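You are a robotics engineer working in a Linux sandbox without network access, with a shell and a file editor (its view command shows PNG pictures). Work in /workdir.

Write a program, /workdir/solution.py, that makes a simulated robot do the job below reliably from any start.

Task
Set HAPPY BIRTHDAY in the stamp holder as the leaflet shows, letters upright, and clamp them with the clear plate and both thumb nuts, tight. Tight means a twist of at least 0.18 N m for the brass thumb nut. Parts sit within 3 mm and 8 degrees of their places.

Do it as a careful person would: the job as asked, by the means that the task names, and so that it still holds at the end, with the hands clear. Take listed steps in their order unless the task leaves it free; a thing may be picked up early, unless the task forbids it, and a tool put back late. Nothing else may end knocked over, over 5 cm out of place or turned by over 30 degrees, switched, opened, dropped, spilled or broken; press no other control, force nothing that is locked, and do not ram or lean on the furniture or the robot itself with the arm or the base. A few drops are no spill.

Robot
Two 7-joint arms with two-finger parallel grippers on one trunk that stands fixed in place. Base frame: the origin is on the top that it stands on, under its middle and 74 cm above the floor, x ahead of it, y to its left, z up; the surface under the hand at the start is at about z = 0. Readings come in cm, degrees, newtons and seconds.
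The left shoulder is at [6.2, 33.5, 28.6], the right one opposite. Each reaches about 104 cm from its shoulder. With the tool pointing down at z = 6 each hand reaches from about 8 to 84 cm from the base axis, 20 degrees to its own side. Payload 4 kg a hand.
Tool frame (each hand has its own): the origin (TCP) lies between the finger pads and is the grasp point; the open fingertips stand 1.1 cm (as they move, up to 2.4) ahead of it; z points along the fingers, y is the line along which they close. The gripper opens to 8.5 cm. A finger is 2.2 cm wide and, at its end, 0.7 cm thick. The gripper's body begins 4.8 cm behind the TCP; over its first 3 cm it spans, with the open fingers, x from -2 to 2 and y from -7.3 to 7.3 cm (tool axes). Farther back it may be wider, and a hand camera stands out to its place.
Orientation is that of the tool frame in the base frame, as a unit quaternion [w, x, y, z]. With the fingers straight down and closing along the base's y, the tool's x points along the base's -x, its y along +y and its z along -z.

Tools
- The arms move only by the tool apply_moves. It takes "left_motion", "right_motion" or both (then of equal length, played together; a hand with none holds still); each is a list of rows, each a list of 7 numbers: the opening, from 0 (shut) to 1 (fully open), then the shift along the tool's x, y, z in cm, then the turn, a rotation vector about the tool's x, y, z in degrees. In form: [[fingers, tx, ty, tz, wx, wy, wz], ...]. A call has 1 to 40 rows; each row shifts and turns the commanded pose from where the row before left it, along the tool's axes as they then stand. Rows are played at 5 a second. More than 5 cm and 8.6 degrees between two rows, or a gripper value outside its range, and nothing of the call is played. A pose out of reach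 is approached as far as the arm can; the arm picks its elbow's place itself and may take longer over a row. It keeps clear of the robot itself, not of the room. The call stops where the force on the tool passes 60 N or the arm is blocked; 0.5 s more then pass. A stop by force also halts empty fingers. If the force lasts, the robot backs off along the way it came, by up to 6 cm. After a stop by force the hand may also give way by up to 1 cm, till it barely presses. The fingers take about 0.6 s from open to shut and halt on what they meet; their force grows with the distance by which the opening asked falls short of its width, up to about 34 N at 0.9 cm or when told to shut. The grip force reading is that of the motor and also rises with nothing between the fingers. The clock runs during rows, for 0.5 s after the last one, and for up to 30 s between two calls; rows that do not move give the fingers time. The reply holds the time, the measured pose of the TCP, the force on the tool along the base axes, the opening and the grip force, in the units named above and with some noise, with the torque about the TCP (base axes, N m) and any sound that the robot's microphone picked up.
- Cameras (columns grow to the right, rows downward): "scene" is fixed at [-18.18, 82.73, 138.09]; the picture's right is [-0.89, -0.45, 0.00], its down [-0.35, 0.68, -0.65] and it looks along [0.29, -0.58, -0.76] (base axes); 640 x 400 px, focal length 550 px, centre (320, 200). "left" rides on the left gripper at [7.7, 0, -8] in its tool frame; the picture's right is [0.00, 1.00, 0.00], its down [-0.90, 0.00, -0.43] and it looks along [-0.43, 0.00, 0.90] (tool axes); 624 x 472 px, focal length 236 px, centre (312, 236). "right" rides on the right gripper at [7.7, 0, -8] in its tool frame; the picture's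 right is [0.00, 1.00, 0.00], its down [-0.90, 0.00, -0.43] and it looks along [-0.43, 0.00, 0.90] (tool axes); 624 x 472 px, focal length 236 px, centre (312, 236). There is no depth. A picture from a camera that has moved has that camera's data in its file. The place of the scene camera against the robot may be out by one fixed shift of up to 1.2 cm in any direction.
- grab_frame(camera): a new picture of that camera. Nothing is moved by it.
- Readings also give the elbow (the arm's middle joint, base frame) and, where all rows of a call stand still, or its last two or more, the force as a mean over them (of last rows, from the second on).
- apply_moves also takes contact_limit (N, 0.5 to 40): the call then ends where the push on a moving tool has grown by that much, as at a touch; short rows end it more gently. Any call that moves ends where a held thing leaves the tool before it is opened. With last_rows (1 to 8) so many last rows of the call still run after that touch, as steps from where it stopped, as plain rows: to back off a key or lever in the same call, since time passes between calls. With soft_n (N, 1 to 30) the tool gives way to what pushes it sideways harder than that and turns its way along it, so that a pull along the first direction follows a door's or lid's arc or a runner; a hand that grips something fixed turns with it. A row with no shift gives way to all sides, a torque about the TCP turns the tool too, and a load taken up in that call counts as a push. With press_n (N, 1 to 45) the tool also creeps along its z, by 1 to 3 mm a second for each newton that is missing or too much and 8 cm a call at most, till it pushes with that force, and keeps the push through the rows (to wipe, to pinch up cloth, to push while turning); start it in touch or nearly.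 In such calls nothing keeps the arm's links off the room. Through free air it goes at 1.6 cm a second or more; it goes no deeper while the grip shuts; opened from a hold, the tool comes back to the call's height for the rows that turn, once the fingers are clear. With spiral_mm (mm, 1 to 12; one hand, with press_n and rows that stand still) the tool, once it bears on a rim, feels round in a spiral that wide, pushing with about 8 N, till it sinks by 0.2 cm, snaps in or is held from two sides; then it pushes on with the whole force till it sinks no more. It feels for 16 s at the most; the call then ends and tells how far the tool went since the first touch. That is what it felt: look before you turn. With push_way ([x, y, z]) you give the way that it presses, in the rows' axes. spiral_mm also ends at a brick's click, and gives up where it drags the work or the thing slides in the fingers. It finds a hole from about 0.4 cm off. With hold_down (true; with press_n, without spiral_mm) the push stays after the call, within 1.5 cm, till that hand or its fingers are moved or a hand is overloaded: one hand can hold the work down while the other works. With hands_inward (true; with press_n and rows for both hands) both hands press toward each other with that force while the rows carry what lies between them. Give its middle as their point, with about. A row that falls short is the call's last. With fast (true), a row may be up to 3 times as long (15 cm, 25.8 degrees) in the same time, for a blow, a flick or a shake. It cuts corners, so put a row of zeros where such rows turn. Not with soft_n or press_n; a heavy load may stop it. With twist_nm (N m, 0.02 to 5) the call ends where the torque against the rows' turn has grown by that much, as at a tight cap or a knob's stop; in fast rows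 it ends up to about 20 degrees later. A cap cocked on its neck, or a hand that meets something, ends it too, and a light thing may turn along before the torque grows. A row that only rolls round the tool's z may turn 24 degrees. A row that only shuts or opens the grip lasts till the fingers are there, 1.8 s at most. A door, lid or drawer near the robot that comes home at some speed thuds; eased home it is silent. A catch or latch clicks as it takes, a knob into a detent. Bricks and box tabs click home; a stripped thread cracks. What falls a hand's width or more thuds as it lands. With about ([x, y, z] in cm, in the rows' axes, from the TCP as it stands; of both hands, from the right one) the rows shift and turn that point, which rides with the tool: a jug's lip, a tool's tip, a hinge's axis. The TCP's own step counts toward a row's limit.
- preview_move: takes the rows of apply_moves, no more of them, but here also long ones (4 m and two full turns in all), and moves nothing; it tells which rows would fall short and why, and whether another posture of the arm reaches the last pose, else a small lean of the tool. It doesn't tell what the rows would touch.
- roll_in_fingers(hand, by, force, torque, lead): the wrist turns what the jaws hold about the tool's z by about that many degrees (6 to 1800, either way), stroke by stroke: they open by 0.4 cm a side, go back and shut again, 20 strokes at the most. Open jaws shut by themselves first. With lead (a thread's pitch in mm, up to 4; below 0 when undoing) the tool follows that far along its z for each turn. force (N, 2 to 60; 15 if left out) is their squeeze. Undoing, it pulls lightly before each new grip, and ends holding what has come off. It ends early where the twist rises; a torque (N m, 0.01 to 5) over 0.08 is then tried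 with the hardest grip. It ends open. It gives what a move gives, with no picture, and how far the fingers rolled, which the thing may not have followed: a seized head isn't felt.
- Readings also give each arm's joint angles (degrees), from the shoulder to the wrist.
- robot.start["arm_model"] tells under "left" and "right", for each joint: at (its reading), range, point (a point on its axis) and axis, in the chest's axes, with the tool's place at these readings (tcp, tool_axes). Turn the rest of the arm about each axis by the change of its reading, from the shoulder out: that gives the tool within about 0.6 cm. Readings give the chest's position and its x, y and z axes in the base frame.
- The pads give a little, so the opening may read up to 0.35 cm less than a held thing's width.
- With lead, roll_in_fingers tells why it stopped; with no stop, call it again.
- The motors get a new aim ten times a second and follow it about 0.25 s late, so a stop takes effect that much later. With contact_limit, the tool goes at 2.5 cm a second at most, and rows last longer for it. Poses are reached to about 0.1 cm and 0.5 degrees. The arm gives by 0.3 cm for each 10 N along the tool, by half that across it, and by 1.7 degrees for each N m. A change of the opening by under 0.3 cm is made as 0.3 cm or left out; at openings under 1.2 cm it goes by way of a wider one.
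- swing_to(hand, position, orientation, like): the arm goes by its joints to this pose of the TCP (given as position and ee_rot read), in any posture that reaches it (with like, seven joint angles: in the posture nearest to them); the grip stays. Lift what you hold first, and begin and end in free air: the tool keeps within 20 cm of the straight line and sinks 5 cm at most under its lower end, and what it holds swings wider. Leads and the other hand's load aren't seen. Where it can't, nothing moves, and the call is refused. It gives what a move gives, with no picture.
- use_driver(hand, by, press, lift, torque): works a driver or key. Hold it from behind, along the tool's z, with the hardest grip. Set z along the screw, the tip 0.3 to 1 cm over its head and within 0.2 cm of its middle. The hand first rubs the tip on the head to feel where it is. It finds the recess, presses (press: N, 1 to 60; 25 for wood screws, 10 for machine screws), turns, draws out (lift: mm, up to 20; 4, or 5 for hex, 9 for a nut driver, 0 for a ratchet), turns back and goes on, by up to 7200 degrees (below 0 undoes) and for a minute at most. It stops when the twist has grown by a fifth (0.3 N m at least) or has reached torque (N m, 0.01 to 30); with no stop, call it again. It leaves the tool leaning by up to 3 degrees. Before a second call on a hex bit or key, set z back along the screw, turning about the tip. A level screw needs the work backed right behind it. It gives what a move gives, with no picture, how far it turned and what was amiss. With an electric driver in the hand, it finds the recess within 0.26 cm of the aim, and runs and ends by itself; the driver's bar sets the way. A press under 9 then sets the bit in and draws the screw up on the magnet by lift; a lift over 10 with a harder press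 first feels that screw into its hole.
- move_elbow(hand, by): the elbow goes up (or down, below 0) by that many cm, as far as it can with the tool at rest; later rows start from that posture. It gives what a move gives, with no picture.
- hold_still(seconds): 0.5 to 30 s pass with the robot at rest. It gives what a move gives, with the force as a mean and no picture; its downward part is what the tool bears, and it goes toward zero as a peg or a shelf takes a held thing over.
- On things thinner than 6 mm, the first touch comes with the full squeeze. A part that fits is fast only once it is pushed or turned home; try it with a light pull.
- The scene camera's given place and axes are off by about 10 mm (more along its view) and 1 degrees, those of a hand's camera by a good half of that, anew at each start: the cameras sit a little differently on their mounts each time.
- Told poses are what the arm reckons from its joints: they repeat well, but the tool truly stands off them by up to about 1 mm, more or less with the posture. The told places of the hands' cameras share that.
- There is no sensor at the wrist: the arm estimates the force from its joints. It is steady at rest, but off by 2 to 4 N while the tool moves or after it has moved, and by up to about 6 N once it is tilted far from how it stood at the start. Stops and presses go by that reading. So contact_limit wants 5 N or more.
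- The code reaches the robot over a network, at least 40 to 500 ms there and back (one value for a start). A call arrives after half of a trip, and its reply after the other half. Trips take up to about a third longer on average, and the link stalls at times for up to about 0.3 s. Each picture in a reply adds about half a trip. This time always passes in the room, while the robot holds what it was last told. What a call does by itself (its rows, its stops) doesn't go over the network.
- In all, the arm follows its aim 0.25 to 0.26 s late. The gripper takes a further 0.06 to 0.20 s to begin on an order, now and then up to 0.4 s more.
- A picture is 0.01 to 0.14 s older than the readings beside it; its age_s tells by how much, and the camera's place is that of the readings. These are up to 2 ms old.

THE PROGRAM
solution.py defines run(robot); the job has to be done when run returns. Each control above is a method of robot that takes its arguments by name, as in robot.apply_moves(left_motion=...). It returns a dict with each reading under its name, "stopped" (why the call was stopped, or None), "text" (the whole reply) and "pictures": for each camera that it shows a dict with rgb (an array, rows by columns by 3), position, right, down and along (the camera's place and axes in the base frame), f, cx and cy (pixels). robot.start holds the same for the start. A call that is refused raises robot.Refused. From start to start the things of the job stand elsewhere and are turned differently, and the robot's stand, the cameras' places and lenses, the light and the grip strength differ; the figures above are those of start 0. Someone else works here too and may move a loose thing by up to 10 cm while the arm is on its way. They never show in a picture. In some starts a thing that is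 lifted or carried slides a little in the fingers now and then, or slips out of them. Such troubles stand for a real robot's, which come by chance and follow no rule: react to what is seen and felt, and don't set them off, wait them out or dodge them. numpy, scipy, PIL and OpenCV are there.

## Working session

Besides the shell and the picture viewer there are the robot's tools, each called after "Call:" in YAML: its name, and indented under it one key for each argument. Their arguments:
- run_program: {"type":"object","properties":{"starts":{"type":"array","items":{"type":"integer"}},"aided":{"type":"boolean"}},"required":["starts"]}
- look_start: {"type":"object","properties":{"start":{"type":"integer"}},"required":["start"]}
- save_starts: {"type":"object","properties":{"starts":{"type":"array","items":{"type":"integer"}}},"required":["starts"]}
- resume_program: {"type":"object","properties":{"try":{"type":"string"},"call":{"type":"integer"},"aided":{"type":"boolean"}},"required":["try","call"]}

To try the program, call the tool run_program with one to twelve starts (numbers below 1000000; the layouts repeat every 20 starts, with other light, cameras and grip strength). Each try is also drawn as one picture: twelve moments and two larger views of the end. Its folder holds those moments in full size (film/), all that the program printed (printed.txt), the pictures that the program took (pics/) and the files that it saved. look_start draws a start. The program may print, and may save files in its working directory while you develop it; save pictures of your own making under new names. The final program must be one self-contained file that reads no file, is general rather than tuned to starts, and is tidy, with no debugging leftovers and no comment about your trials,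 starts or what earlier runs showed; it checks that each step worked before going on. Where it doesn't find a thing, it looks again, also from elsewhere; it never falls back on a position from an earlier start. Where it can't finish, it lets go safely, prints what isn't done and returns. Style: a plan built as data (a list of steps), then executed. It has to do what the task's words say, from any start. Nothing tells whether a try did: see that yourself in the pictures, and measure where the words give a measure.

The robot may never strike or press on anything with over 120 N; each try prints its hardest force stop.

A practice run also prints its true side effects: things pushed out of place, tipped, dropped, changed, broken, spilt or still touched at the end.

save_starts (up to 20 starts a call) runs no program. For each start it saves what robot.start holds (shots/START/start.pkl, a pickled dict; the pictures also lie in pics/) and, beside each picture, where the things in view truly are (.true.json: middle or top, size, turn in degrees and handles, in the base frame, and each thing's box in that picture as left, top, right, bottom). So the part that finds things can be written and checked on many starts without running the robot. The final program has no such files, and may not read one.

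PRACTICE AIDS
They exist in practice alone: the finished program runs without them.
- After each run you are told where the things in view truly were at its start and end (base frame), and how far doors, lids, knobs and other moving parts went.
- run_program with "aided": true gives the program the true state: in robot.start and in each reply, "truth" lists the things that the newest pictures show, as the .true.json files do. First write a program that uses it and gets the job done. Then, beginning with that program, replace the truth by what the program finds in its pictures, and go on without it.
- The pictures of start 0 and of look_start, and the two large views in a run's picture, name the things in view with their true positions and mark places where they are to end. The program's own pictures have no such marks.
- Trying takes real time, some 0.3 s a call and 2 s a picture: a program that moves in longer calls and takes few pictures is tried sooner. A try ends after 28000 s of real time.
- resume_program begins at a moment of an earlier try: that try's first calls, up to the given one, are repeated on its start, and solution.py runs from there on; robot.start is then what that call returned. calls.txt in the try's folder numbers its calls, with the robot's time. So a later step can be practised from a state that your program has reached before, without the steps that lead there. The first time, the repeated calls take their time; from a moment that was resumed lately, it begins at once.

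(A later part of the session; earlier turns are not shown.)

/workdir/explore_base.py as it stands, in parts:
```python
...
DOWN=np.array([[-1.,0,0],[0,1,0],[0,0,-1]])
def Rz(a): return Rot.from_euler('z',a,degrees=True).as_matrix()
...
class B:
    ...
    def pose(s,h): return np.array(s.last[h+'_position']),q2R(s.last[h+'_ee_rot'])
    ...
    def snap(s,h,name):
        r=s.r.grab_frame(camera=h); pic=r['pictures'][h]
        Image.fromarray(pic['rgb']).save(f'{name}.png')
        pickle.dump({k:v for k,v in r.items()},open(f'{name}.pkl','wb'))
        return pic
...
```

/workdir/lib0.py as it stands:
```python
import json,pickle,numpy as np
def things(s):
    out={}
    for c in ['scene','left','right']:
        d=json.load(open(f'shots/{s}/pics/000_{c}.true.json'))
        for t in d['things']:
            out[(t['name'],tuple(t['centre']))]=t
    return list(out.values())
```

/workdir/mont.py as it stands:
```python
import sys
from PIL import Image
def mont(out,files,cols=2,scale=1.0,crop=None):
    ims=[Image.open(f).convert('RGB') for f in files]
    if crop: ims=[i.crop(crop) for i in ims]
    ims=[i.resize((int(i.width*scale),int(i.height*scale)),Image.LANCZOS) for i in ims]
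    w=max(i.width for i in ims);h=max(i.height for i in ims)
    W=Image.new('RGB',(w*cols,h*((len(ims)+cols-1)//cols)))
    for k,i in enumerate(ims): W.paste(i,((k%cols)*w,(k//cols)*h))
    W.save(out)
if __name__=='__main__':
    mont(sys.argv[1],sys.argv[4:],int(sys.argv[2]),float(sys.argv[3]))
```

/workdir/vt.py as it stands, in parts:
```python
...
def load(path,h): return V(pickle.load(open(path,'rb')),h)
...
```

```bash
cd /workdir; cut -c1-120 runs/005_start0/printed.txt | head -23; cd runs/005_start0;  python3 -c "
import sys; sys.path.insert(0,'/workdir')
from mont import mont
mont('/tmp/a.png',[f'p{i}.png' for i in (1,2,3,4,6,7)],3,2,(152,110,472,390))"
```

```text
right go [ 35. -50.  30.] at [ 35.04 -49.98  29.99] err 0.05 0.20 stop None F [0.4, 0.6, -0.3] gap 8.53 pics [] t 2.3
left go [42.1  7.  15. ] at [42.12  7.   14.99] err 0.02 0.27 stop None F [0.4, -0.8, -0.9] gap 8.53 pics [] t 5.1
arrive dp [ 0.02  0.   -0.01] dr [-0.07  0.25  0.08] F [0.4, -0.8, -0.9] gap 8.53 0.1 t 5.1 None
zero dp [ 0.01  0.04 -0.02] dr [-0.07  0.25 -0.08] F [0.5, -0.6, -0.8] gap 8.53 0.0 t 5.9 None
zero dp [ 0.01  0.03 -0.02] dr [-0.07  0.25 -0.08] F [0.6, -0.6, -0.7] gap 8.53 0.1 t 6.7 None
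zero dp [ 0.01  0.04 -0.02] dr [-0.07  0.25 -0.08] F [0.6, -0.5, -0.7] gap 8.53 0.0 t 7.5 None
zero dp [ 0.01  0.03 -0.02] dr [-0.07  0.25 -0.08] F [0.5, -0.5, -0.7] gap 8.53 0.0 t 8.2 None
hold dp [ 0.01  0.03 -0.02] dr [-0.07  0.25 -0.08] F [0.6, -0.5, -0.7] gap 8.53 0.0 t 10.8 None
cam off [ 7.7131921   0.03014372 -8.02817283]
[0.03, 0, 0][42.11, 7.03, 14.98] dp [-0.02  0.03 -0.02] dr [-0.07  0.25 -0.08] F [0.5, -0.6, -0.9] gap 8.53 0.0 t 11.9 N
[0.03, 0, 0][42.11, 7.04, 14.98] dp [-0.05  0.04 -0.02] dr [-0.07  0.25 -0.08] F [0.5, -0.6, -0.8] gap 8.53 0.1 t 12.7 N
[0.03, 0, 0][42.26, 6.97, 15.0] dp [ 0.07 -0.03  0.  ] dr [-0.07  0.25 -0.08] F [1.0, -1.0, 0.6] gap 8.53 0.1 t 13.5 Non
[-0.03, 0, 0][42.18, 6.98, 15.02] dp [ 0.02 -0.02  0.02] dr [-0.07  0.25 -0.08] F [0.8, -1.4, 0.3] gap 8.53 0.1 t 14.3 N
[-0.03, 0, 0][42.18, 6.98, 15.01] dp [ 0.05 -0.02  0.01] dr [-0.07  0.25 -0.08] F [0.8, -1.4, 0.3] gap 8.53 0.0 t 15.0 N
[-0.03, 0, 0][42.08, 7.01, 15.02] dp [-0.02  0.01  0.02] dr [-0.07  0.25 -0.08] F [0.1, -0.7, 0.6] gap 8.53 0.0 t 15.8 N
[0, 0.05, 0][42.11, 7.02, 14.98] dp [ 0.01 -0.03 -0.02] dr [-0.07  0.25 -0.08] F [0.0, -1.0, 0.4] gap 8.53 0.2 t 16.6 No
[0, 0.05, 0][42.04, 7.12, 14.98] dp [-0.06  0.02 -0.02] dr [-0.07  0.25 -0.08] F [0.2, -0.8, 0.6] gap 8.53 0.0 t 17.4 No
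[0, -0.05, 0][42.12, 7.01, 14.99] dp [ 0.02 -0.04 -0.01] dr [-0.07  0.25 -0.08] F [-0.2, -0.6, 0.7] gap 8.53 0.1 t 18.2 
[0, -0.05, 0][42.11, 7.02, 14.98] dp [ 0.01  0.02 -0.02] dr [-0.07  0.25 -0.08] F [-0.2, -0.6, 0.6] gap 8.53 0.0 t 19.0 
[0.2, 0, 0][42.27, 7.04, 14.99] dp [-0.03  0.04 -0.01] dr [-0.07  0.25 -0.08] F [-0.3, -0.6, 1.1] gap 8.53 0.2 t 19.7 No
[-0.2, 0, 0][42.14, 6.98, 14.97] dp [ 0.04 -0.02 -0.03] dr [-0.07  0.25 -0.08] F [0.7, -0.6, 1.4] gap 8.53 0.1 t 20.5 No
[0, 0, 0.2][42.13, 6.97, 15.21] dp [ 0.03 -0.03  0.01] dr [-0.07  0.25 -0.08] F [1.5, -0.6, 1.1] gap 8.53 0.1 t 21.3 Non
[0, 0, -0.2][42.14, 7.0, 14.95] dp [ 0.04  0.   -0.05] dr [-0.07  0.25 -0.08] F [2.1, -1.8, 0.8] gap 8.53 0.0 t 22.1 Non
```

View /tmp/a.png

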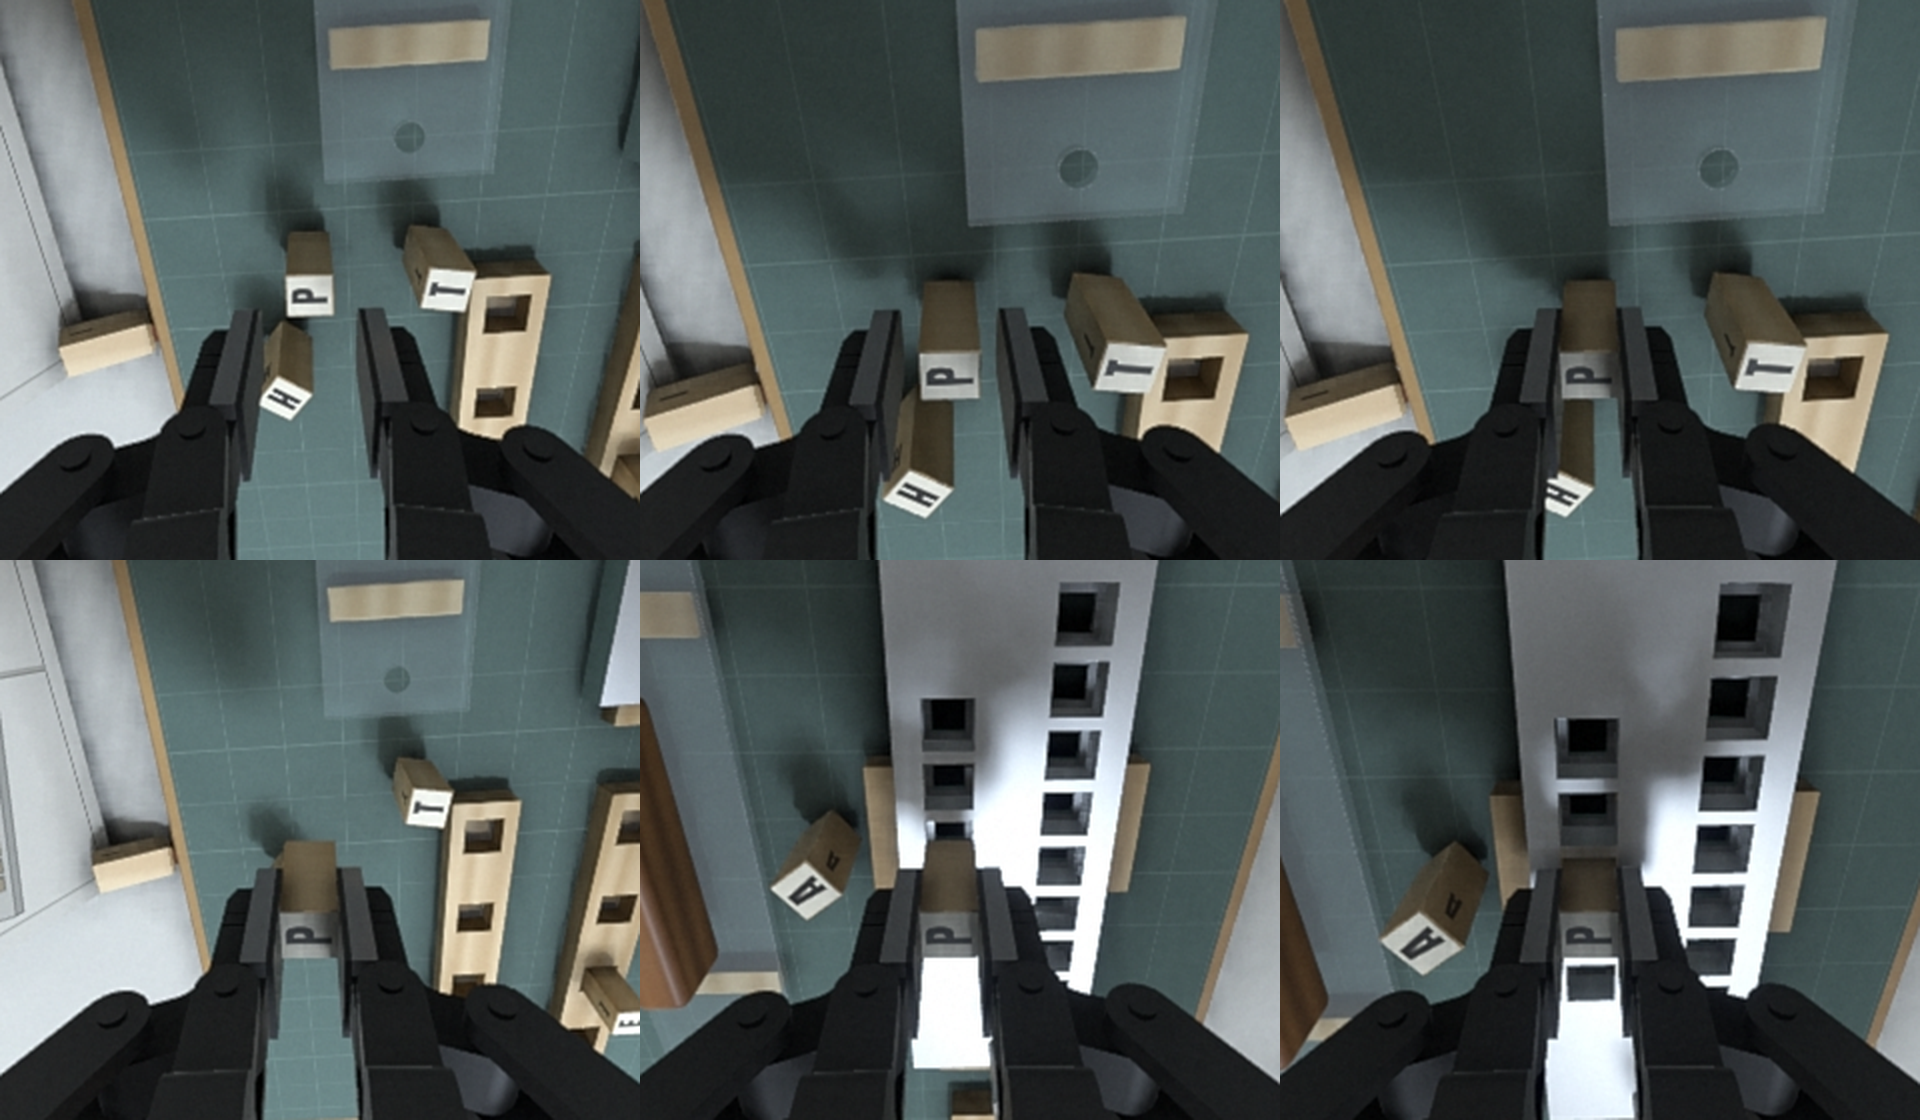

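```bash
cd /workdir; tail -6 runs/005_start0/calls.txt; cat explore_base.py > solution.py; cat >> solution.py <<'E'
def T(b):
    t=[t for t in b.r.grab_frame(camera='left').get('truth',[]) if 'p peg' in t['name'] and t['centre'][0]<33]
    return [(u['centre'],u['tilt'],u['yaw']) for u in t]
def run(robot):
    import builtins,io,contextlib
    b=B(robot); h='left'; b.g[h]=0; R=Rz(90)@DOWN
    def go(*a,**k):
        with contextlib.redirect_stdout(io.StringIO()): return b.go(*a,**k)
    for d in [(0.04,0),(0.08,0),(0.12,0),(0,0.04),(0,0.08),(0,0.12),(0,-.04),(0,-0.08),(-.08,0),(.12,.12),(-.2,.1),(0.05,-.3)]:
        b.cmd[h]=b.pose(h)
        go(h,[b.cmd[h][0][0],b.cmd[h][0][1],8.6],step=.7)
        go(h,[28.9+d[0],-7+d[1],8.2],R)
        p0=b.last['left_position']
        go(h,[28.9+d[0],-7+d[1],6.0],R,step=.2,contact_limit=6)
        print(d,p0,'->',b.last['left_position'],b.last['left_ft_force'],b.last['t'])
        if b.last['left_position'][2]>6.8:
            b.last=robot.apply_moves(left_motion=[[0,0,0,0,0,0,0]]*3,press_n=8,spiral_mm=3)
            print('    spiral',b.last['left_position'],b.last['left_ft_force'],b.last['t'],b.last['stopped'],b.last['text'].split('1.0]]')[-1][:400].replace('\n','|'))
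            print('   ',T(b))
E
```

```text
31 30.2 s apply_moves
32 30.3 s grab_frame
33 31.6 s apply_moves
34 31.7 s grab_frame
35 35.4 s apply_moves
36 35.4 s grab_frame
```

Call:
resume_program:
  try: "runs/005_start0"
  call: 33
  aided: true

```text
start 0: the program ran to its end; ended at 103 s after 40 calls; force stops 0; side effects: ls p2 is still touched; picture: runs/006_start0/film.png
truly, at the start (base frame, cm): letter h peg middle [43.3, 11.2, 3.5], turned 52.0 degrees; letter a peg middle [48.4, -28.8, 3.5], turned 177.0 degrees; letter p peg middle [42.1, 7.0, 3.5], turned -93.0 degrees; letter p peg middle [41.3, -38.2, 3.5], turned 57.0 degrees; letter y peg middle [37.4, 21.4, 3.5], turned -169.0 degrees; letter b peg middle [37.7, -23.5, 3.5], turned -60.0 degrees; letter i peg middle [51.0, 11.1, 1.3], turned -1.0 degrees; letter r peg middle [46.1, -22.4, 3.5], turned 33.0 degrees; letter t peg middle [37.7, 7.1, 3.5], turned -100.0 degrees; letter h peg middle [39.8, -41.6, 3.5], turned 153.0 degrees; letter d peg middle [31.1, 25.5, 3.5], turned 164.0 degrees; letter a peg middle [33.1, -6.7, 3.5], turned -52.0 degrees; letter y peg middle [30.7, -27.4, 3.5], turned -50.0 degrees; clamp plate middle [38.5, -7.0, 4.0], turned -90.0 degrees; brass thumb nut middle [46.8, -5.3, 2.4], turned -175.0 degrees; brass thumb nut middle [46.7, -12.4, 2.4], turned -154.0 degrees
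truly, at the end (base frame, cm): letter h peg middle [43.3, 11.2, 3.5], turned 52.0 degrees; letter a peg middle [48.4, -28.8, 3.5], turned 177.0 degrees; letter p peg middle [29.0, -6.9, 3.6], turned -90.0 degrees; letter p peg middle [41.3, -38.2, 3.5], turned 57.0 degrees; letter y peg middle [37.4, 21.4, 3.5], turned -169.0 degrees; letter b peg middle [37.7, -23.5, 3.5], turned -60.0 degrees; letter i peg middle [51.0, 11.1, 1.3], turned -1.0 degrees; letter r peg middle [46.1, -22.4, 3.5], turned 33.0 degrees; letter t peg middle [37.7, 7.1, 3.5], turned -100.0 degrees; letter h peg middle [39.8, -41.6, 3.5], turned 153.0 degrees; letter d peg middle [31.1, 25.5, 3.5], turned 164.0 degrees; letter a peg middle [33.1, -6.7, 3.5], turned -52.0 degrees; letter y peg middle [30.7, -27.4, 3.5], turned -50.0 degrees; clamp plate middle [38.5, -7.0, 4.0], turned -90.0 degrees; brass thumb nut middle [46.8, -5.3, 2.4], turned -175.0 degrees; brass thumb nut middle [46.7, -12.4, 2.4], turned -154.0 degrees
(0.04, 0) [29.0, -6.99, 8.27] -> [28.94, -7.0, 6.33] [1.6, -1.6, 0.7] 36.2
(0.08, 0) [29.05, -6.98, 8.23] -> [28.94, -7.0, 6.35] [-0.8, 0.8, 6.6] 41.3
(0.12, 0) [29.1, -6.99, 7.83] -> [29.01, -6.94, 6.34] [4.1, 0.3, 0.6] 46.1
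(0, 0.04) [29.02, -7.01, 8.12] -> [28.98, -6.98, 6.38] [1.8, -0.3, 1.8] 51.2
(0, 0.08) [28.86, -6.99, 8.16] -> [28.91, -6.95, 6.34] [0.2, -0.6, 2.4] 56.3
(0, 0.12) [28.86, -6.81, 8.21] -> [28.9, -6.91, 6.35] [2.7, -1.0, 0.1] 61.4
(0, -0.04) [28.91, -6.95, 8.12] -> [28.87, -7.01, 6.35] [1.8, 0.0, 0.6] 66.6
(0, -0.08) [28.9, -7.09, 8.19] -> [28.88, -7.03, 6.34] [0.9, -0.4, 4.5] 71.5
(-0.08, 0) [28.9, -6.98, 8.19] -> [28.92, -7.04, 6.36] [2.4, -0.5, 1.9] 76.7
(0.12, 0.12) [29.0, -6.87, 8.14] -> [28.95, -6.96, 6.34] [0.5, -1.0, 0.9] 81.9
(-0.2, 0.1) [28.66, -6.82, 8.13] -> [28.71, -6.87, 7.54] [3.2, -0.1, 0.3] 85.8
    spiral [28.83, -6.92, 6.33] [1.5, -1.1, 3.3] 89.3 stopped in row 3 (left hand): it sank and bears again, or is held from two sides; the commanded pose is now the measured one |stopped in row 3 (left hand): it sank and bears again, or is held from two sides; the commanded pose is now the measured one
    [([28.9, -6.9, 3.6], 0, -90.0)]
(0.05, -0.3) [28.98, -7.24, 8.21] -> [28.98, -7.3, 7.53] [0.3, 0.0, 0.9] 93.4
    spiral [28.94, -6.89, 6.3] [-0.2, -3.1, 1.3] 102.9 stopped in row 3 (left hand): it sank and bears again, or is held from two sides; the commanded pose is now the measured one |stopped in row 3 (left hand): it sank and bears again, or is held from two sides; the commanded pose is now the measured one
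    [([29.0, -6.9, 3.6], 0, -90.0)]
```

```bash
cd /workdir
cat explore_base.py > solution.py; cat >> solution.py <<'E'
def tail(r): return r['text'].split('1.0]]')[-1][:500].replace('\n','|')
def T(b,k):
    t=[t for t in b.r.grab_frame(camera='left').get('truth',[]) if k in t['name']]
    return [(u['centre'],u['tilt'],u['yaw'],u['foot_top_z']) for u in t]
def run(robot):
    b=B(robot); h='left'
    b.go('right',[35,-50,30],Rz(60)@DOWN)
    print(b.last['right_joint angles'],b.last['right_elbow'])
    b.last=robot.move_elbow(hand='right',by=20); print(b.last['right_joint angles'],b.last['right_elbow'],b.last['t'],tail(b.last))
    R=Rz(90)@DOWN
    b.go(h,[38.5,-7,12],R,g=.45); b.snap(h,'q0')
    b.go(h,[38.5,-7,5.8],step=1); b.go(h,[38.5,-7,5.8],g=0); b.snap(h,'q1')
    b.go(h,[38.5,-7,13],step=2); b.snap(h,'q2')
    b.go(h,[27,-7,13],step=2); b.go(h,[27,-7,11.6],step=1); b.snap(h,'q3'); print(T(b,'plate'))
    b.go(h,[27,-7,6.5],step=.25,contact_limit=7); print(T(b,'plate'))
    b.go(h,b.cmd[h][0],g=.45); b.go(h,[27,-7,16]); print(T(b,'plate'))
    R=Rz(0)@DOWN
    b.go(h,[46.8,-5.3,14],R,g=.5); b.go(h,[46.8,-5.3,4.25],step=1.5); b.snap(h,'q4'); b.go(h,[46.8,-5.3,4.25],g=0)
    b.go(h,[46.8,-5.3,14]); b.go(h,[27,2.8,14]); b.go(h,[27,2.8,11]); b.snap(h,'q5')
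    b.go(h,[27,2.8,9],step=.15,contact_limit=6); print(T(b,'nut')); b.snap(h,'q6')
    for i in range(5):
        b.last=robot.roll_in_fingers(hand=h,by=720 if i==0 else 1800,lead=1.25,torque=0.3)
        print(b.last['left_position'],b.last['left_ee_rot'],b.last['left_joint angles'],b.last['left_finger_gap'],b.last['left_moment'],b.last['t'],tail(b.last)); print(T(b,'nut'))
        if i==0: print(b.last.keys())
E
```

```text
(no output)
```

Call:
run_program:
  starts: [0]
  aided: true

```text
start 0: the program ran to its end; ended at 248 s after 39 calls; force stops 0; side effects: none; picture: runs/007_start0/film.png
truly, at the start (base frame, cm): letter h peg middle [43.3, 11.2, 3.5], turned 52.0 degrees; letter a peg middle [48.4, -28.8, 3.5], turned 177.0 degrees; letter p peg middle [42.1, 7.0, 3.5], turned -93.0 degrees; letter p peg middle [41.3, -38.2, 3.5], turned 57.0 degrees; letter y peg middle [37.4, 21.4, 3.5], turned -169.0 degrees; letter b peg middle [37.7, -23.5, 3.5], turned -60.0 degrees; letter i peg middle [51.0, 11.1, 1.3], turned -1.0 degrees; letter r peg middle [46.1, -22.4, 3.5], turned 33.0 degrees; letter t peg middle [37.7, 7.1, 3.5], turned -100.0 degrees; letter h peg middle [39.8, -41.6, 3.5], turned 153.0 degrees; letter d peg middle [31.1, 25.5, 3.5], turned 164.0 degrees; letter a peg middle [33.1, -6.7, 3.5], turned -52.0 degrees; letter y peg middle [30.7, -27.4, 3.5], turned -50.0 degrees; clamp plate middle [38.5, -7.0, 4.0], turned -90.0 degrees; brass thumb nut middle [46.8, -5.3, 2.4], turned -175.0 degrees; brass thumb nut middle [46.7, -12.4, 2.4], turned -154.0 degrees
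truly, at the end (base frame, cm): letter h peg middle [43.3, 11.2, 3.5], turned 52.0 degrees; letter a peg middle [48.4, -28.8, 3.5], turned 177.0 degrees; letter p peg middle [42.1, 7.0, 3.5], turned -93.0 degrees; letter p peg middle [41.3, -38.2, 3.5], turned 57.0 degrees; letter y peg middle [37.4, 21.4, 3.5], turned -169.0 degrees; letter b peg middle [37.7, -23.5, 3.5], turned -60.0 degrees; letter i peg middle [51.0, 11.1, 1.3], turned -1.0 degrees; letter r peg middle [46.1, -22.4, 3.5], turned 33.0 degrees; letter t peg middle [37.7, 7.1, 3.5], turned -100.0 degrees; letter h peg middle [39.8, -41.6, 3.5], turned 153.0 degrees; letter d peg middle [31.1, 25.5, 3.5], turned 164.0 degrees; letter a peg middle [33.1, -6.7, 3.5], turned -52.0 degrees; letter y peg middle [30.7, -27.4, 3.5], turned -50.0 degrees; clamp plate middle [27.1, -7.0, 4.9], turned -91.0 degrees; brass thumb nut middle [27.1, 2.8, 6.9], turned -176.0 degrees; brass thumb nut middle [46.7, -12.4, 2.4], turned -154.0 degrees
 None F [1.4, -1.3, -2.0] gap 2.79 pics [] t 31.4
left go [27.   2.8 14. ] at [27.05  2.73 14.1 ] err 0.13 0.16 stop None F [0.9, -1.9, 1.4] gap 2.79 pics [] t 33.8
left go [27.   2.8 11. ] at [27.05  2.78 11.02] err 0.06 0.16 stop None F [0.9, -2.3, 0.5] gap 2.79 pics [] t 34.6
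left go [27.   2.8  9. ] at [27.03  2.78  9.62] err 0.62 0.20 stop stopped in row 13 (left hand): the force on the tool changed by as much as was asked; the commanded pose now lies on the row's line, as far along as the tool got F [0.9, -0.4, 1.7] gap 2.79 pics [] t 38.1
[([27.0, 2.8, 7.7], 0, -175.0, [6.8, 8.5]), ([46.7, -12.4, 2.4], 0, -154.0, [1.5, 3.2])]
[26.97, 2.81, 9.41] [-0.002, -0.001, 1.0, 0.004] [22.8, 35.6, -45.9, 117.0, 37.4, 43.5, 87.9] 4.16 [0.5, 0.17, 0.0] 98.2 |fingers rolled: 720.0|strokes: 6
[([27.0, 2.8, 7.4], 0, -174.0, [6.6, 8.3]), ([46.7, -12.4, 2.4], 0, -154.0, [1.5, 3.2])]
dict_keys(['stopped', 'text', 't', 'left_position', 'left_ee_rot', 'left_ft_force', 'left_mean force', 'left_moment', 'left_finger_gap', 'left_gripper_force', 'left_joint angles', 'left_elbow', 'right_position', 'right_ee_rot', 'right_ft_force', 'right_mean force', 'right_moment', 'right_finger_gap', 'right_gripper_force', 'right_joint angles', 'right_elbow', 'chest position', 'chest axes', 'fingers rolled', 'strokes', 'truth', 'pictures'])
[27.04, 2.77, 9.2] [0.003, 0.767, 0.641, 0.003] [11.3, 50.2, -70.9, 117.4, 58.6, 59.1, 167.4] 4.24 [0.13, 0.41, 0.05] 159.1 |fingers rolled: 820.0|strokes: 6
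[([27.1, 2.8, 7.2], 0, 92.0, [6.3, 8.0]), ([46.7, -12.4, 2.4], 0, -154.0, [1.5, 3.2])]
[27.02, 2.79, 9.12] [0.008, -0.227, 0.974, -0.004] [26.2, 33.7, -41.0, 118.4, 35.8, 40.1, 62.9] 4.12 [0.17, 0.08, 0.0] 224.3 |fingers rolled: 644.0|strokes: 6|stopped: the twist at the wrist rose to the torque asked for
[([27.1, 2.8, 6.9], 0, -175.0, [6.1, 7.8]), ([46.7, -12.4, 2.4], 0, -154.0, [1.5, 3.2])]
[27.02, 2.79, 9.11] [0.007, -0.22, 0.975, -0.002] [25.9, 33.9, -41.4, 118.2, 35.9, 40.4, 63.8] 3.93 [0.17, -0.06, -0.04] 235.9 |fingers rolled: 1.0|strokes: 2|stopped: the twist at the wrist rose to the torque asked for
[([27.1, 2.8, 6.9], 0, -176.0, [6.1, 7.8]), ([46.7, -12.4, 2.4], 0, -154.0, [1.5, 3.2])]
[27.01, 2.78, 9.1] [0.006, -0.219, 0.976, -0.001] [25.9, 34.0, -41.5, 118.1, 35.8, 40.5, 64.0] 3.93 [0.1, 0.45, -0.13] 247.4 |fingers rolled: 0.0|strokes: 2|stopped: the twist at the wrist rose to the torque asked for
[([27.1, 2.8, 6.9], 0, -176.0, [6.1, 7.8]), ([46.7, -12.4, 2.4], 0, -154.0, [1.5, 3.2])]
```

```bash
cd /workdir; cut -c1-250 runs/007_start0/printed.txt | head -17; cd runs/007_start0;  python3 -c "
import sys; sys.path.insert(0,'/workdir')
from mont import mont
mont('/tmp/a.png',[f'q{i}.png' for i in (1,2,3,4,5,6)],3,1.0,(0,0,624,400))"
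```

```text
right go [ 35. -50.  30.] at [ 34.9  -50.08  29.95] err 0.14 0.26 stop None F [0.7, 1.1, 0.3] gap 8.53 pics [] t 2.3
[19.1, 6.1, 55.8, 104.0, -5.3, 72.8, -81.8] [11.0, -32.09, 70.38]
[19.2, 6.2, 55.8, 104.0, -5.2, 72.8, -82.0] [11.0, -32.09, 70.38] 3.2 
left go [38.5 -7.  12. ] at [38.48 -7.   12.02] err 0.03 0.18 stop None F [0.4, -0.6, 1.7] gap 3.89 pics [] t 6.3
left go [38.5 -7.   5.8] at [38.51 -6.98  5.82] err 0.03 0.18 stop None F [-0.5, -0.1, 0.7] gap 3.89 pics [] t 8.6
left go [38.5 -7.   5.8] at [38.51 -6.98  5.81] err 0.02 0.18 stop None F [-1.2, -0.3, 0.9] gap 1.81 pics [] t 9.8
left go [38.5 -7.  13. ] at [38.5  -7.01 13.08] err 0.08 0.18 stop None F [1.5, -0.4, -2.2] gap 1.81 pics [] t 11.5
left go [27. -7. 13.] at [27.02 -6.95 13.01] err 0.05 0.27 stop None F [3.1, -0.8, 0.2] gap 1.81 pics [] t 13.6
left go [27.  -7.  11.6] at [26.93 -6.98 11.59] err 0.07 0.18 stop None F [1.1, -1.3, 0.2] gap 1.81 pics [] t 14.5
[([27.0, -7.0, 9.8], 0, -90.0, [8.1, 11.4])]
left go [27.  -7.   6.5] at [26.99 -7.04  6.69] err 0.19 0.18 stop None F [2.1, -2.5, 2.9] gap 1.81 pics [] t 19.8
[([27.0, -7.0, 4.9], 0, -90.0, [3.2, 6.5])]
left go [27.  -7.   6.5] at [26.97 -7.03  6.68] err 0.18 0.18 stop None F [2.0, -1.9, 1.5] gap 3.8 pics [] t 21.9
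left go [27. -7. 16.] at [26.99 -6.99 16.14] err 0.14 0.18 stop None F [1.3, -0.1, -0.1] gap 3.8 pics [] t 23.2
[([27.0, -7.0, 4.9], 0, -90.0, [3.2, 6.5])]
left go [46.8 -5.3 14. ] at [46.84 -5.3  14.  ] err 0.04 0.26 stop None F [2.3, -1.1, 1.3] gap 4.2 pics [] t 26.3
left go [46.8  -5.3   4.25] at [46.83 -5.32  4.28] err 0.05 0.16 stop None F [-0.1, -0.5, 0.1] gap 4.2 pics [] t 28.3
```

View /tmp/a.png

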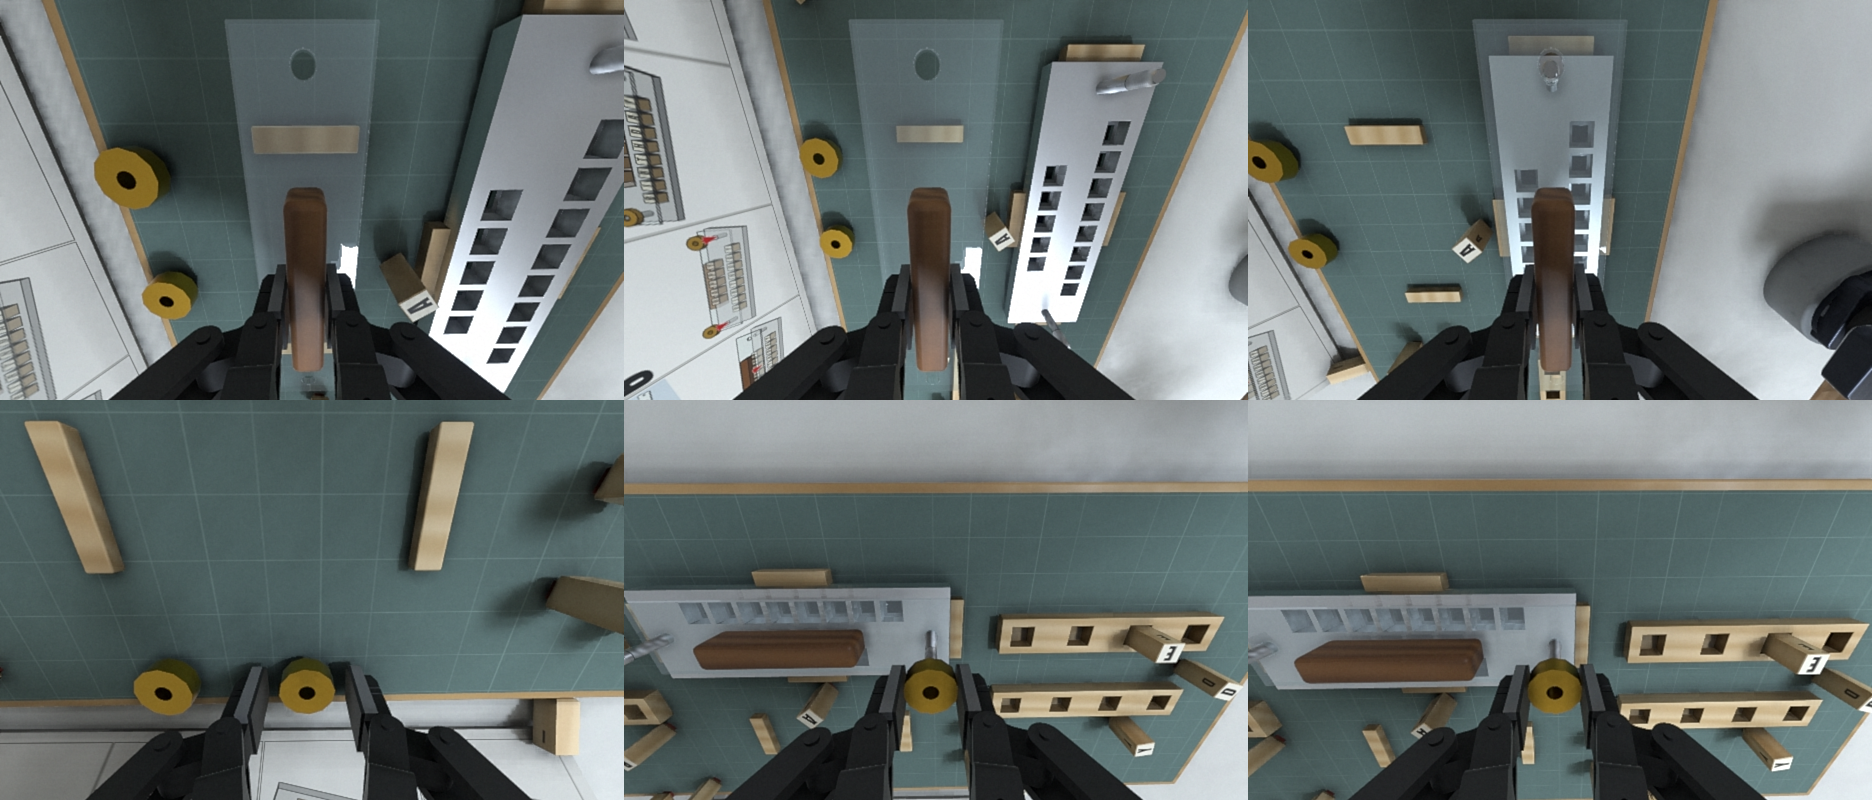

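```bash
cd /workdir; for d in runs/00[3-7]*; do echo $d $(stat -c '%w | %y' $d/solution.py | cut -c12-19,49-58) $(stat -c %y $d/film.png| cut -c12-19); done; ls -la --time-style=full-iso runs/007_start0/*.png runs/007_start0/pics | cut -c30- | head -50; cat runs/007_start0/calls.txt | tail -12
```

```text
runs/003_start0 13:55:44 13:55:44. 00:00:00
runs/004_start0 13:59:43 13:59:43. 00:00:00
runs/005_start0 14:05:03 14:05:03. 00:00:00
runs/006_start0 14:06:48 14:06:48. 00:00:00
runs/007_start0 14:11:13 14:11:13. 00:00:00
915 1970-01-01 00:00:00.000000000 +0000 runs/007_start0/film.png
059 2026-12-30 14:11:20.249873680 +0000 runs/007_start0/q0.png
095 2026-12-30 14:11:24.381873831 +0000 runs/007_start0/q1.png
387 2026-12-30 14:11:27.773873955 +0000 runs/007_start0/q2.png
625 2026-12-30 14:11:32.561874130 +0000 runs/007_start0/q3.png
525 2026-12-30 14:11:52.609874863 +0000 runs/007_start0/q4.png
290 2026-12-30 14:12:04.281875289 +0000 runs/007_start0/q5.png
041 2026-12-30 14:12:15.149875687 +0000 runs/007_start0/q6.png



96 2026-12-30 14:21:17.770837929 +0000 .
96 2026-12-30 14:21:27.477895874 +0000 ..
90 1970-01-01 00:00:00.000000000 +0000 000_left.json
65 1970-01-01 00:00:00.000000000 +0000 000_left.png
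88 1970-01-01 00:00:00.000000000 +0000 000_right.json
05 1970-01-01 00:00:00.000000000 +0000 000_right.png
97 1970-01-01 00:00:00.000000000 +0000 000_scene.json
13 1970-01-01 00:00:00.000000000 +0000 000_scene.png
97 1970-01-01 00:00:00.000000000 +0000 005_left.json
90 1970-01-01 00:00:00.000000000 +0000 005_left.png
95 1970-01-01 00:00:00.000000000 +0000 008_left.json
24 1970-01-01 00:00:00.000000000 +0000 008_left.png
96 1970-01-01 00:00:00.000000000 +0000 011_left.json
15 1970-01-01 00:00:00.000000000 +0000 011_left.png
93 1970-01-01 00:00:00.000000000 +0000 014_left.json
76 1970-01-01 00:00:00.000000000 +0000 014_left.png
97 1970-01-01 00:00:00.000000000 +0000 015_left.json
18 1970-01-01 00:00:00.000000000 +0000 015_left.png
93 1970-01-01 00:00:00.000000000 +0000 018_left.json
56 1970-01-01 00:00:00.000000000 +0000 018_left.png
96 1970-01-01 00:00:00.000000000 +0000 021_left.json
78 1970-01-01 00:00:00.000000000 +0000 021_left.png
92 1970-01-01 00:00:00.000000000 +0000 025_left.json
16 1970-01-01 00:00:00.000000000 +0000 025_left.png
90 1970-01-01 00:00:00.000000000 +0000 031_left.json
01 1970-01-01 00:00:00.000000000 +0000 031_left.png
92 1970-01-01 00:00:00.000000000 +0000 034_left.json
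70 1970-01-01 00:00:00.000000000 +0000 034_left.png
92 1970-01-01 00:00:00.000000000 +0000 035_left.json
05 1970-01-01 00:00:00.000000000 +0000 035_left.png
91 1970-01-01 00:00:00.000000000 +0000 038_left.json
99 1970-01-01 00:00:00.000000000 +0000 038_left.png
97 1970-01-01 00:00:00.000000000 +0000 041_left.json
95 1970-01-01 00:00:00.000000000 +0000 041_left.png
95 1970-01-01 00:00:00.000000000 +0000 044_left.json
04 1970-01-01 00:00:00.000000000 +0000 044_left.png
96 1970-01-01 00:00:00.000000000 +0000 046_left.json
37 1970-01-01 00:00:00.000000000 +0000 046_left.png
95 1970-01-01 00:00:00.000000000 +0000 049_left.json
28 38.3 s grab_frame
29 38.4 s grab_frame
30 98.2 s roll_in_fingers
31 98.4 s grab_frame
32 159.1 s roll_in_fingers
33 159.2 s grab_frame
34 224.3 s roll_in_fingers
35 224.4 s grab_frame
36 235.9 s roll_in_fingers
37 235.9 s grab_frame
38 247.4 s roll_in_fingers
39 247.5 s grab_frame
```

Call:
save_starts:
  starts: [20,21,25,26,31,40,41,45,46,51,100,101,1000,1001]

```text
shots/20: start.pkl, pics/000_scene.true.json, pics/000_right.true.json, pics/000_left.true.json
shots/21: start.pkl, pics/000_scene.true.json, pics/000_right.true.json, pics/000_left.true.json
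shots/25: start.pkl, pics/000_scene.true.json, pics/000_right.true.json, pics/000_left.true.json
shots/26: start.pkl, pics/000_scene.true.json, pics/000_right.true.json, pics/000_left.true.json
shots/31: start.pkl, pics/000_scene.true.json, pics/000_right.true.json, pics/000_left.true.json
shots/40: start.pkl, pics/000_scene.true.json, pics/000_right.true.json, pics/000_left.true.json
shots/41: start.pkl, pics/000_scene.true.json, pics/000_right.true.json, pics/000_left.true.json
shots/45: start.pkl, pics/000_scene.true.json, pics/000_right.true.json, pics/000_left.true.json
shots/46: start.pkl, pics/000_scene.true.json, pics/000_right.true.json, pics/000_left.true.json
shots/51: start.pkl, pics/000_scene.true.json, pics/000_right.true.json, pics/000_left.true.json
shots/100: start.pkl, pics/000_scene.true.json, pics/000_right.true.json, pics/000_left.true.json
shots/101: start.pkl, pics/000_scene.true.json, pics/000_right.true.json, pics/000_left.true.json
shots/1000: start.pkl, pics/000_scene.true.json, pics/000_right.true.json, pics/000_left.true.json
shots/1001: start.pkl, pics/000_scene.true.json, pics/000_right.true.json, pics/000_left.true.json
```

```bash
cd /workdir
python3 -c "
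from lib0 import *
for s in [0,20,40,100,1000,1,21,41,101,1001,5,25,45,6,26,46,11,31,51]:
    T=things(s)
    st=pickle.load(open(f'shots/{s}/start.pkl','rb'))
    print(s,st['left_position'],' '.join(f\"{t['name'][7:8]}{t['centre']} t{t['tilt']} y{t['yaw']}\" for t in T if t['tilt'] or ('peg' in t['name'] and t['centre'][2]<3.5) or 'plate' in t['name']), [t['name'] for t in T[13:]][3:])
"; python3 mont.py /tmp/a.png 5 0.6 $(for s in 1 2 3 5 6 8 9 11 12 13 15 16 17 19 20 21 26 31 41 1000; do echo shots/$s/pics/000_left.png; done)
```

```text
0 [54.3, 0.97, 29.19] i[51.0, 11.1, 1.3] t65 y-1.0 l[38.5, -7.0, 4.0] t0 y-90.0 []
20 [53.9, 6.85, 29.84] i[51.0, 11.1, 1.3] t65 y-1.0 l[38.5, -7.0, 4.0] t0 y-90.0 []
40 [45.94, 2.27, 36.44] i[51.0, 11.1, 1.3] t65 y-1.0 l[38.5, -7.0, 4.0] t0 y-90.0 []
100 [45.94, 1.86, 36.41] i[51.0, 11.1, 1.3] t65 y-1.0 l[38.5, -7.0, 4.0] t0 y-90.0 []
1000 [45.67, 5.48, 36.38] i[51.0, 11.1, 1.3] t65 y-1.0 l[38.5, -7.0, 4.0] t0 y-90.0 []
1 [45.88, -2.81, 36.45] a[45.8, -23.5, 2.5] t54 y2.0 p[26.9, -52.7, 0.8] t90 y137.0 l[33.5, -7.0, 4.0] t0 y-90.0 []
21 [45.96, -0.72, 36.46] a[45.8, -23.5, 2.5] t54 y2.0 p[26.9, -52.7, 0.8] t90 y137.0 l[33.5, -7.0, 4.0] t0 y-90.0 []
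41 [45.94, 1.34, 36.5] a[45.8, -23.5, 2.5] t54 y2.0 p[26.9, -52.7, 0.8] t90 y137.0 l[33.5, -7.0, 4.0] t0 y-90.0 []
101 [45.88, 2.88, 36.46] a[45.8, -23.5, 2.5] t54 y2.0 p[26.8, -52.7, 0.8] t90 y137.0 l[33.5, -7.0, 4.0] t0 y-90.0 []
1001 [45.96, -1.66, 36.44] a[45.8, -23.5, 2.5] t54 y2.0 p[26.8, -52.7, 0.8] t90 y137.0 l[33.5, -7.0, 4.0] t0 y-90.0 []
5 [52.27, 27.33, 27.3] a[49.9, -16.6, 2.0] t0 y-179.0 l[38.5, 8.0, 4.0] t0 y-90.0 []
25 [42.81, 16.74, 32.01] a[49.9, -16.6, 2.0] t0 y-179.0 l[38.5, 8.0, 4.0] t0 y-90.0 []
45 [42.55, 17.39, 31.26] a[49.9, -16.6, 2.0] t0 y-179.0 l[38.5, 8.0, 4.0] t0 y-90.0 []
6 [36.44, 9.36, 34.92] y[31.5, 34.4, 2.3] t90 y-169.0 l[38.5, 3.0, 4.0] t0 y-90.0 []
26 [44.19, 12.64, 25.82] y[31.5, 34.4, 2.3] t90 y-169.0 l[38.5, 3.0, 4.0] t0 y-90.0 []
46 [43.11, 16.03, 34.42] y[31.5, 34.4, 2.3] t90 y-169.0 l[38.5, 3.0, 4.0] t0 y-90.0 []
11 [45.55, 6.13, 36.49] p[26.4, 11.6, 2.3] t90 y-171.0 l[33.5, -2.0, 4.0] t0 y-90.0 []
31 [54.14, 5.15, 28.31] p[26.4, 11.6, 2.3] t90 y-171.0 l[33.5, -2.0, 4.0] t0 y-90.0 []
51 [36.8, 7.7, 35.85] p[26.4, 11.7, 2.3] t90 y-171.0 l[33.5, -2.0, 4.0] t0 y-90.0 []
```

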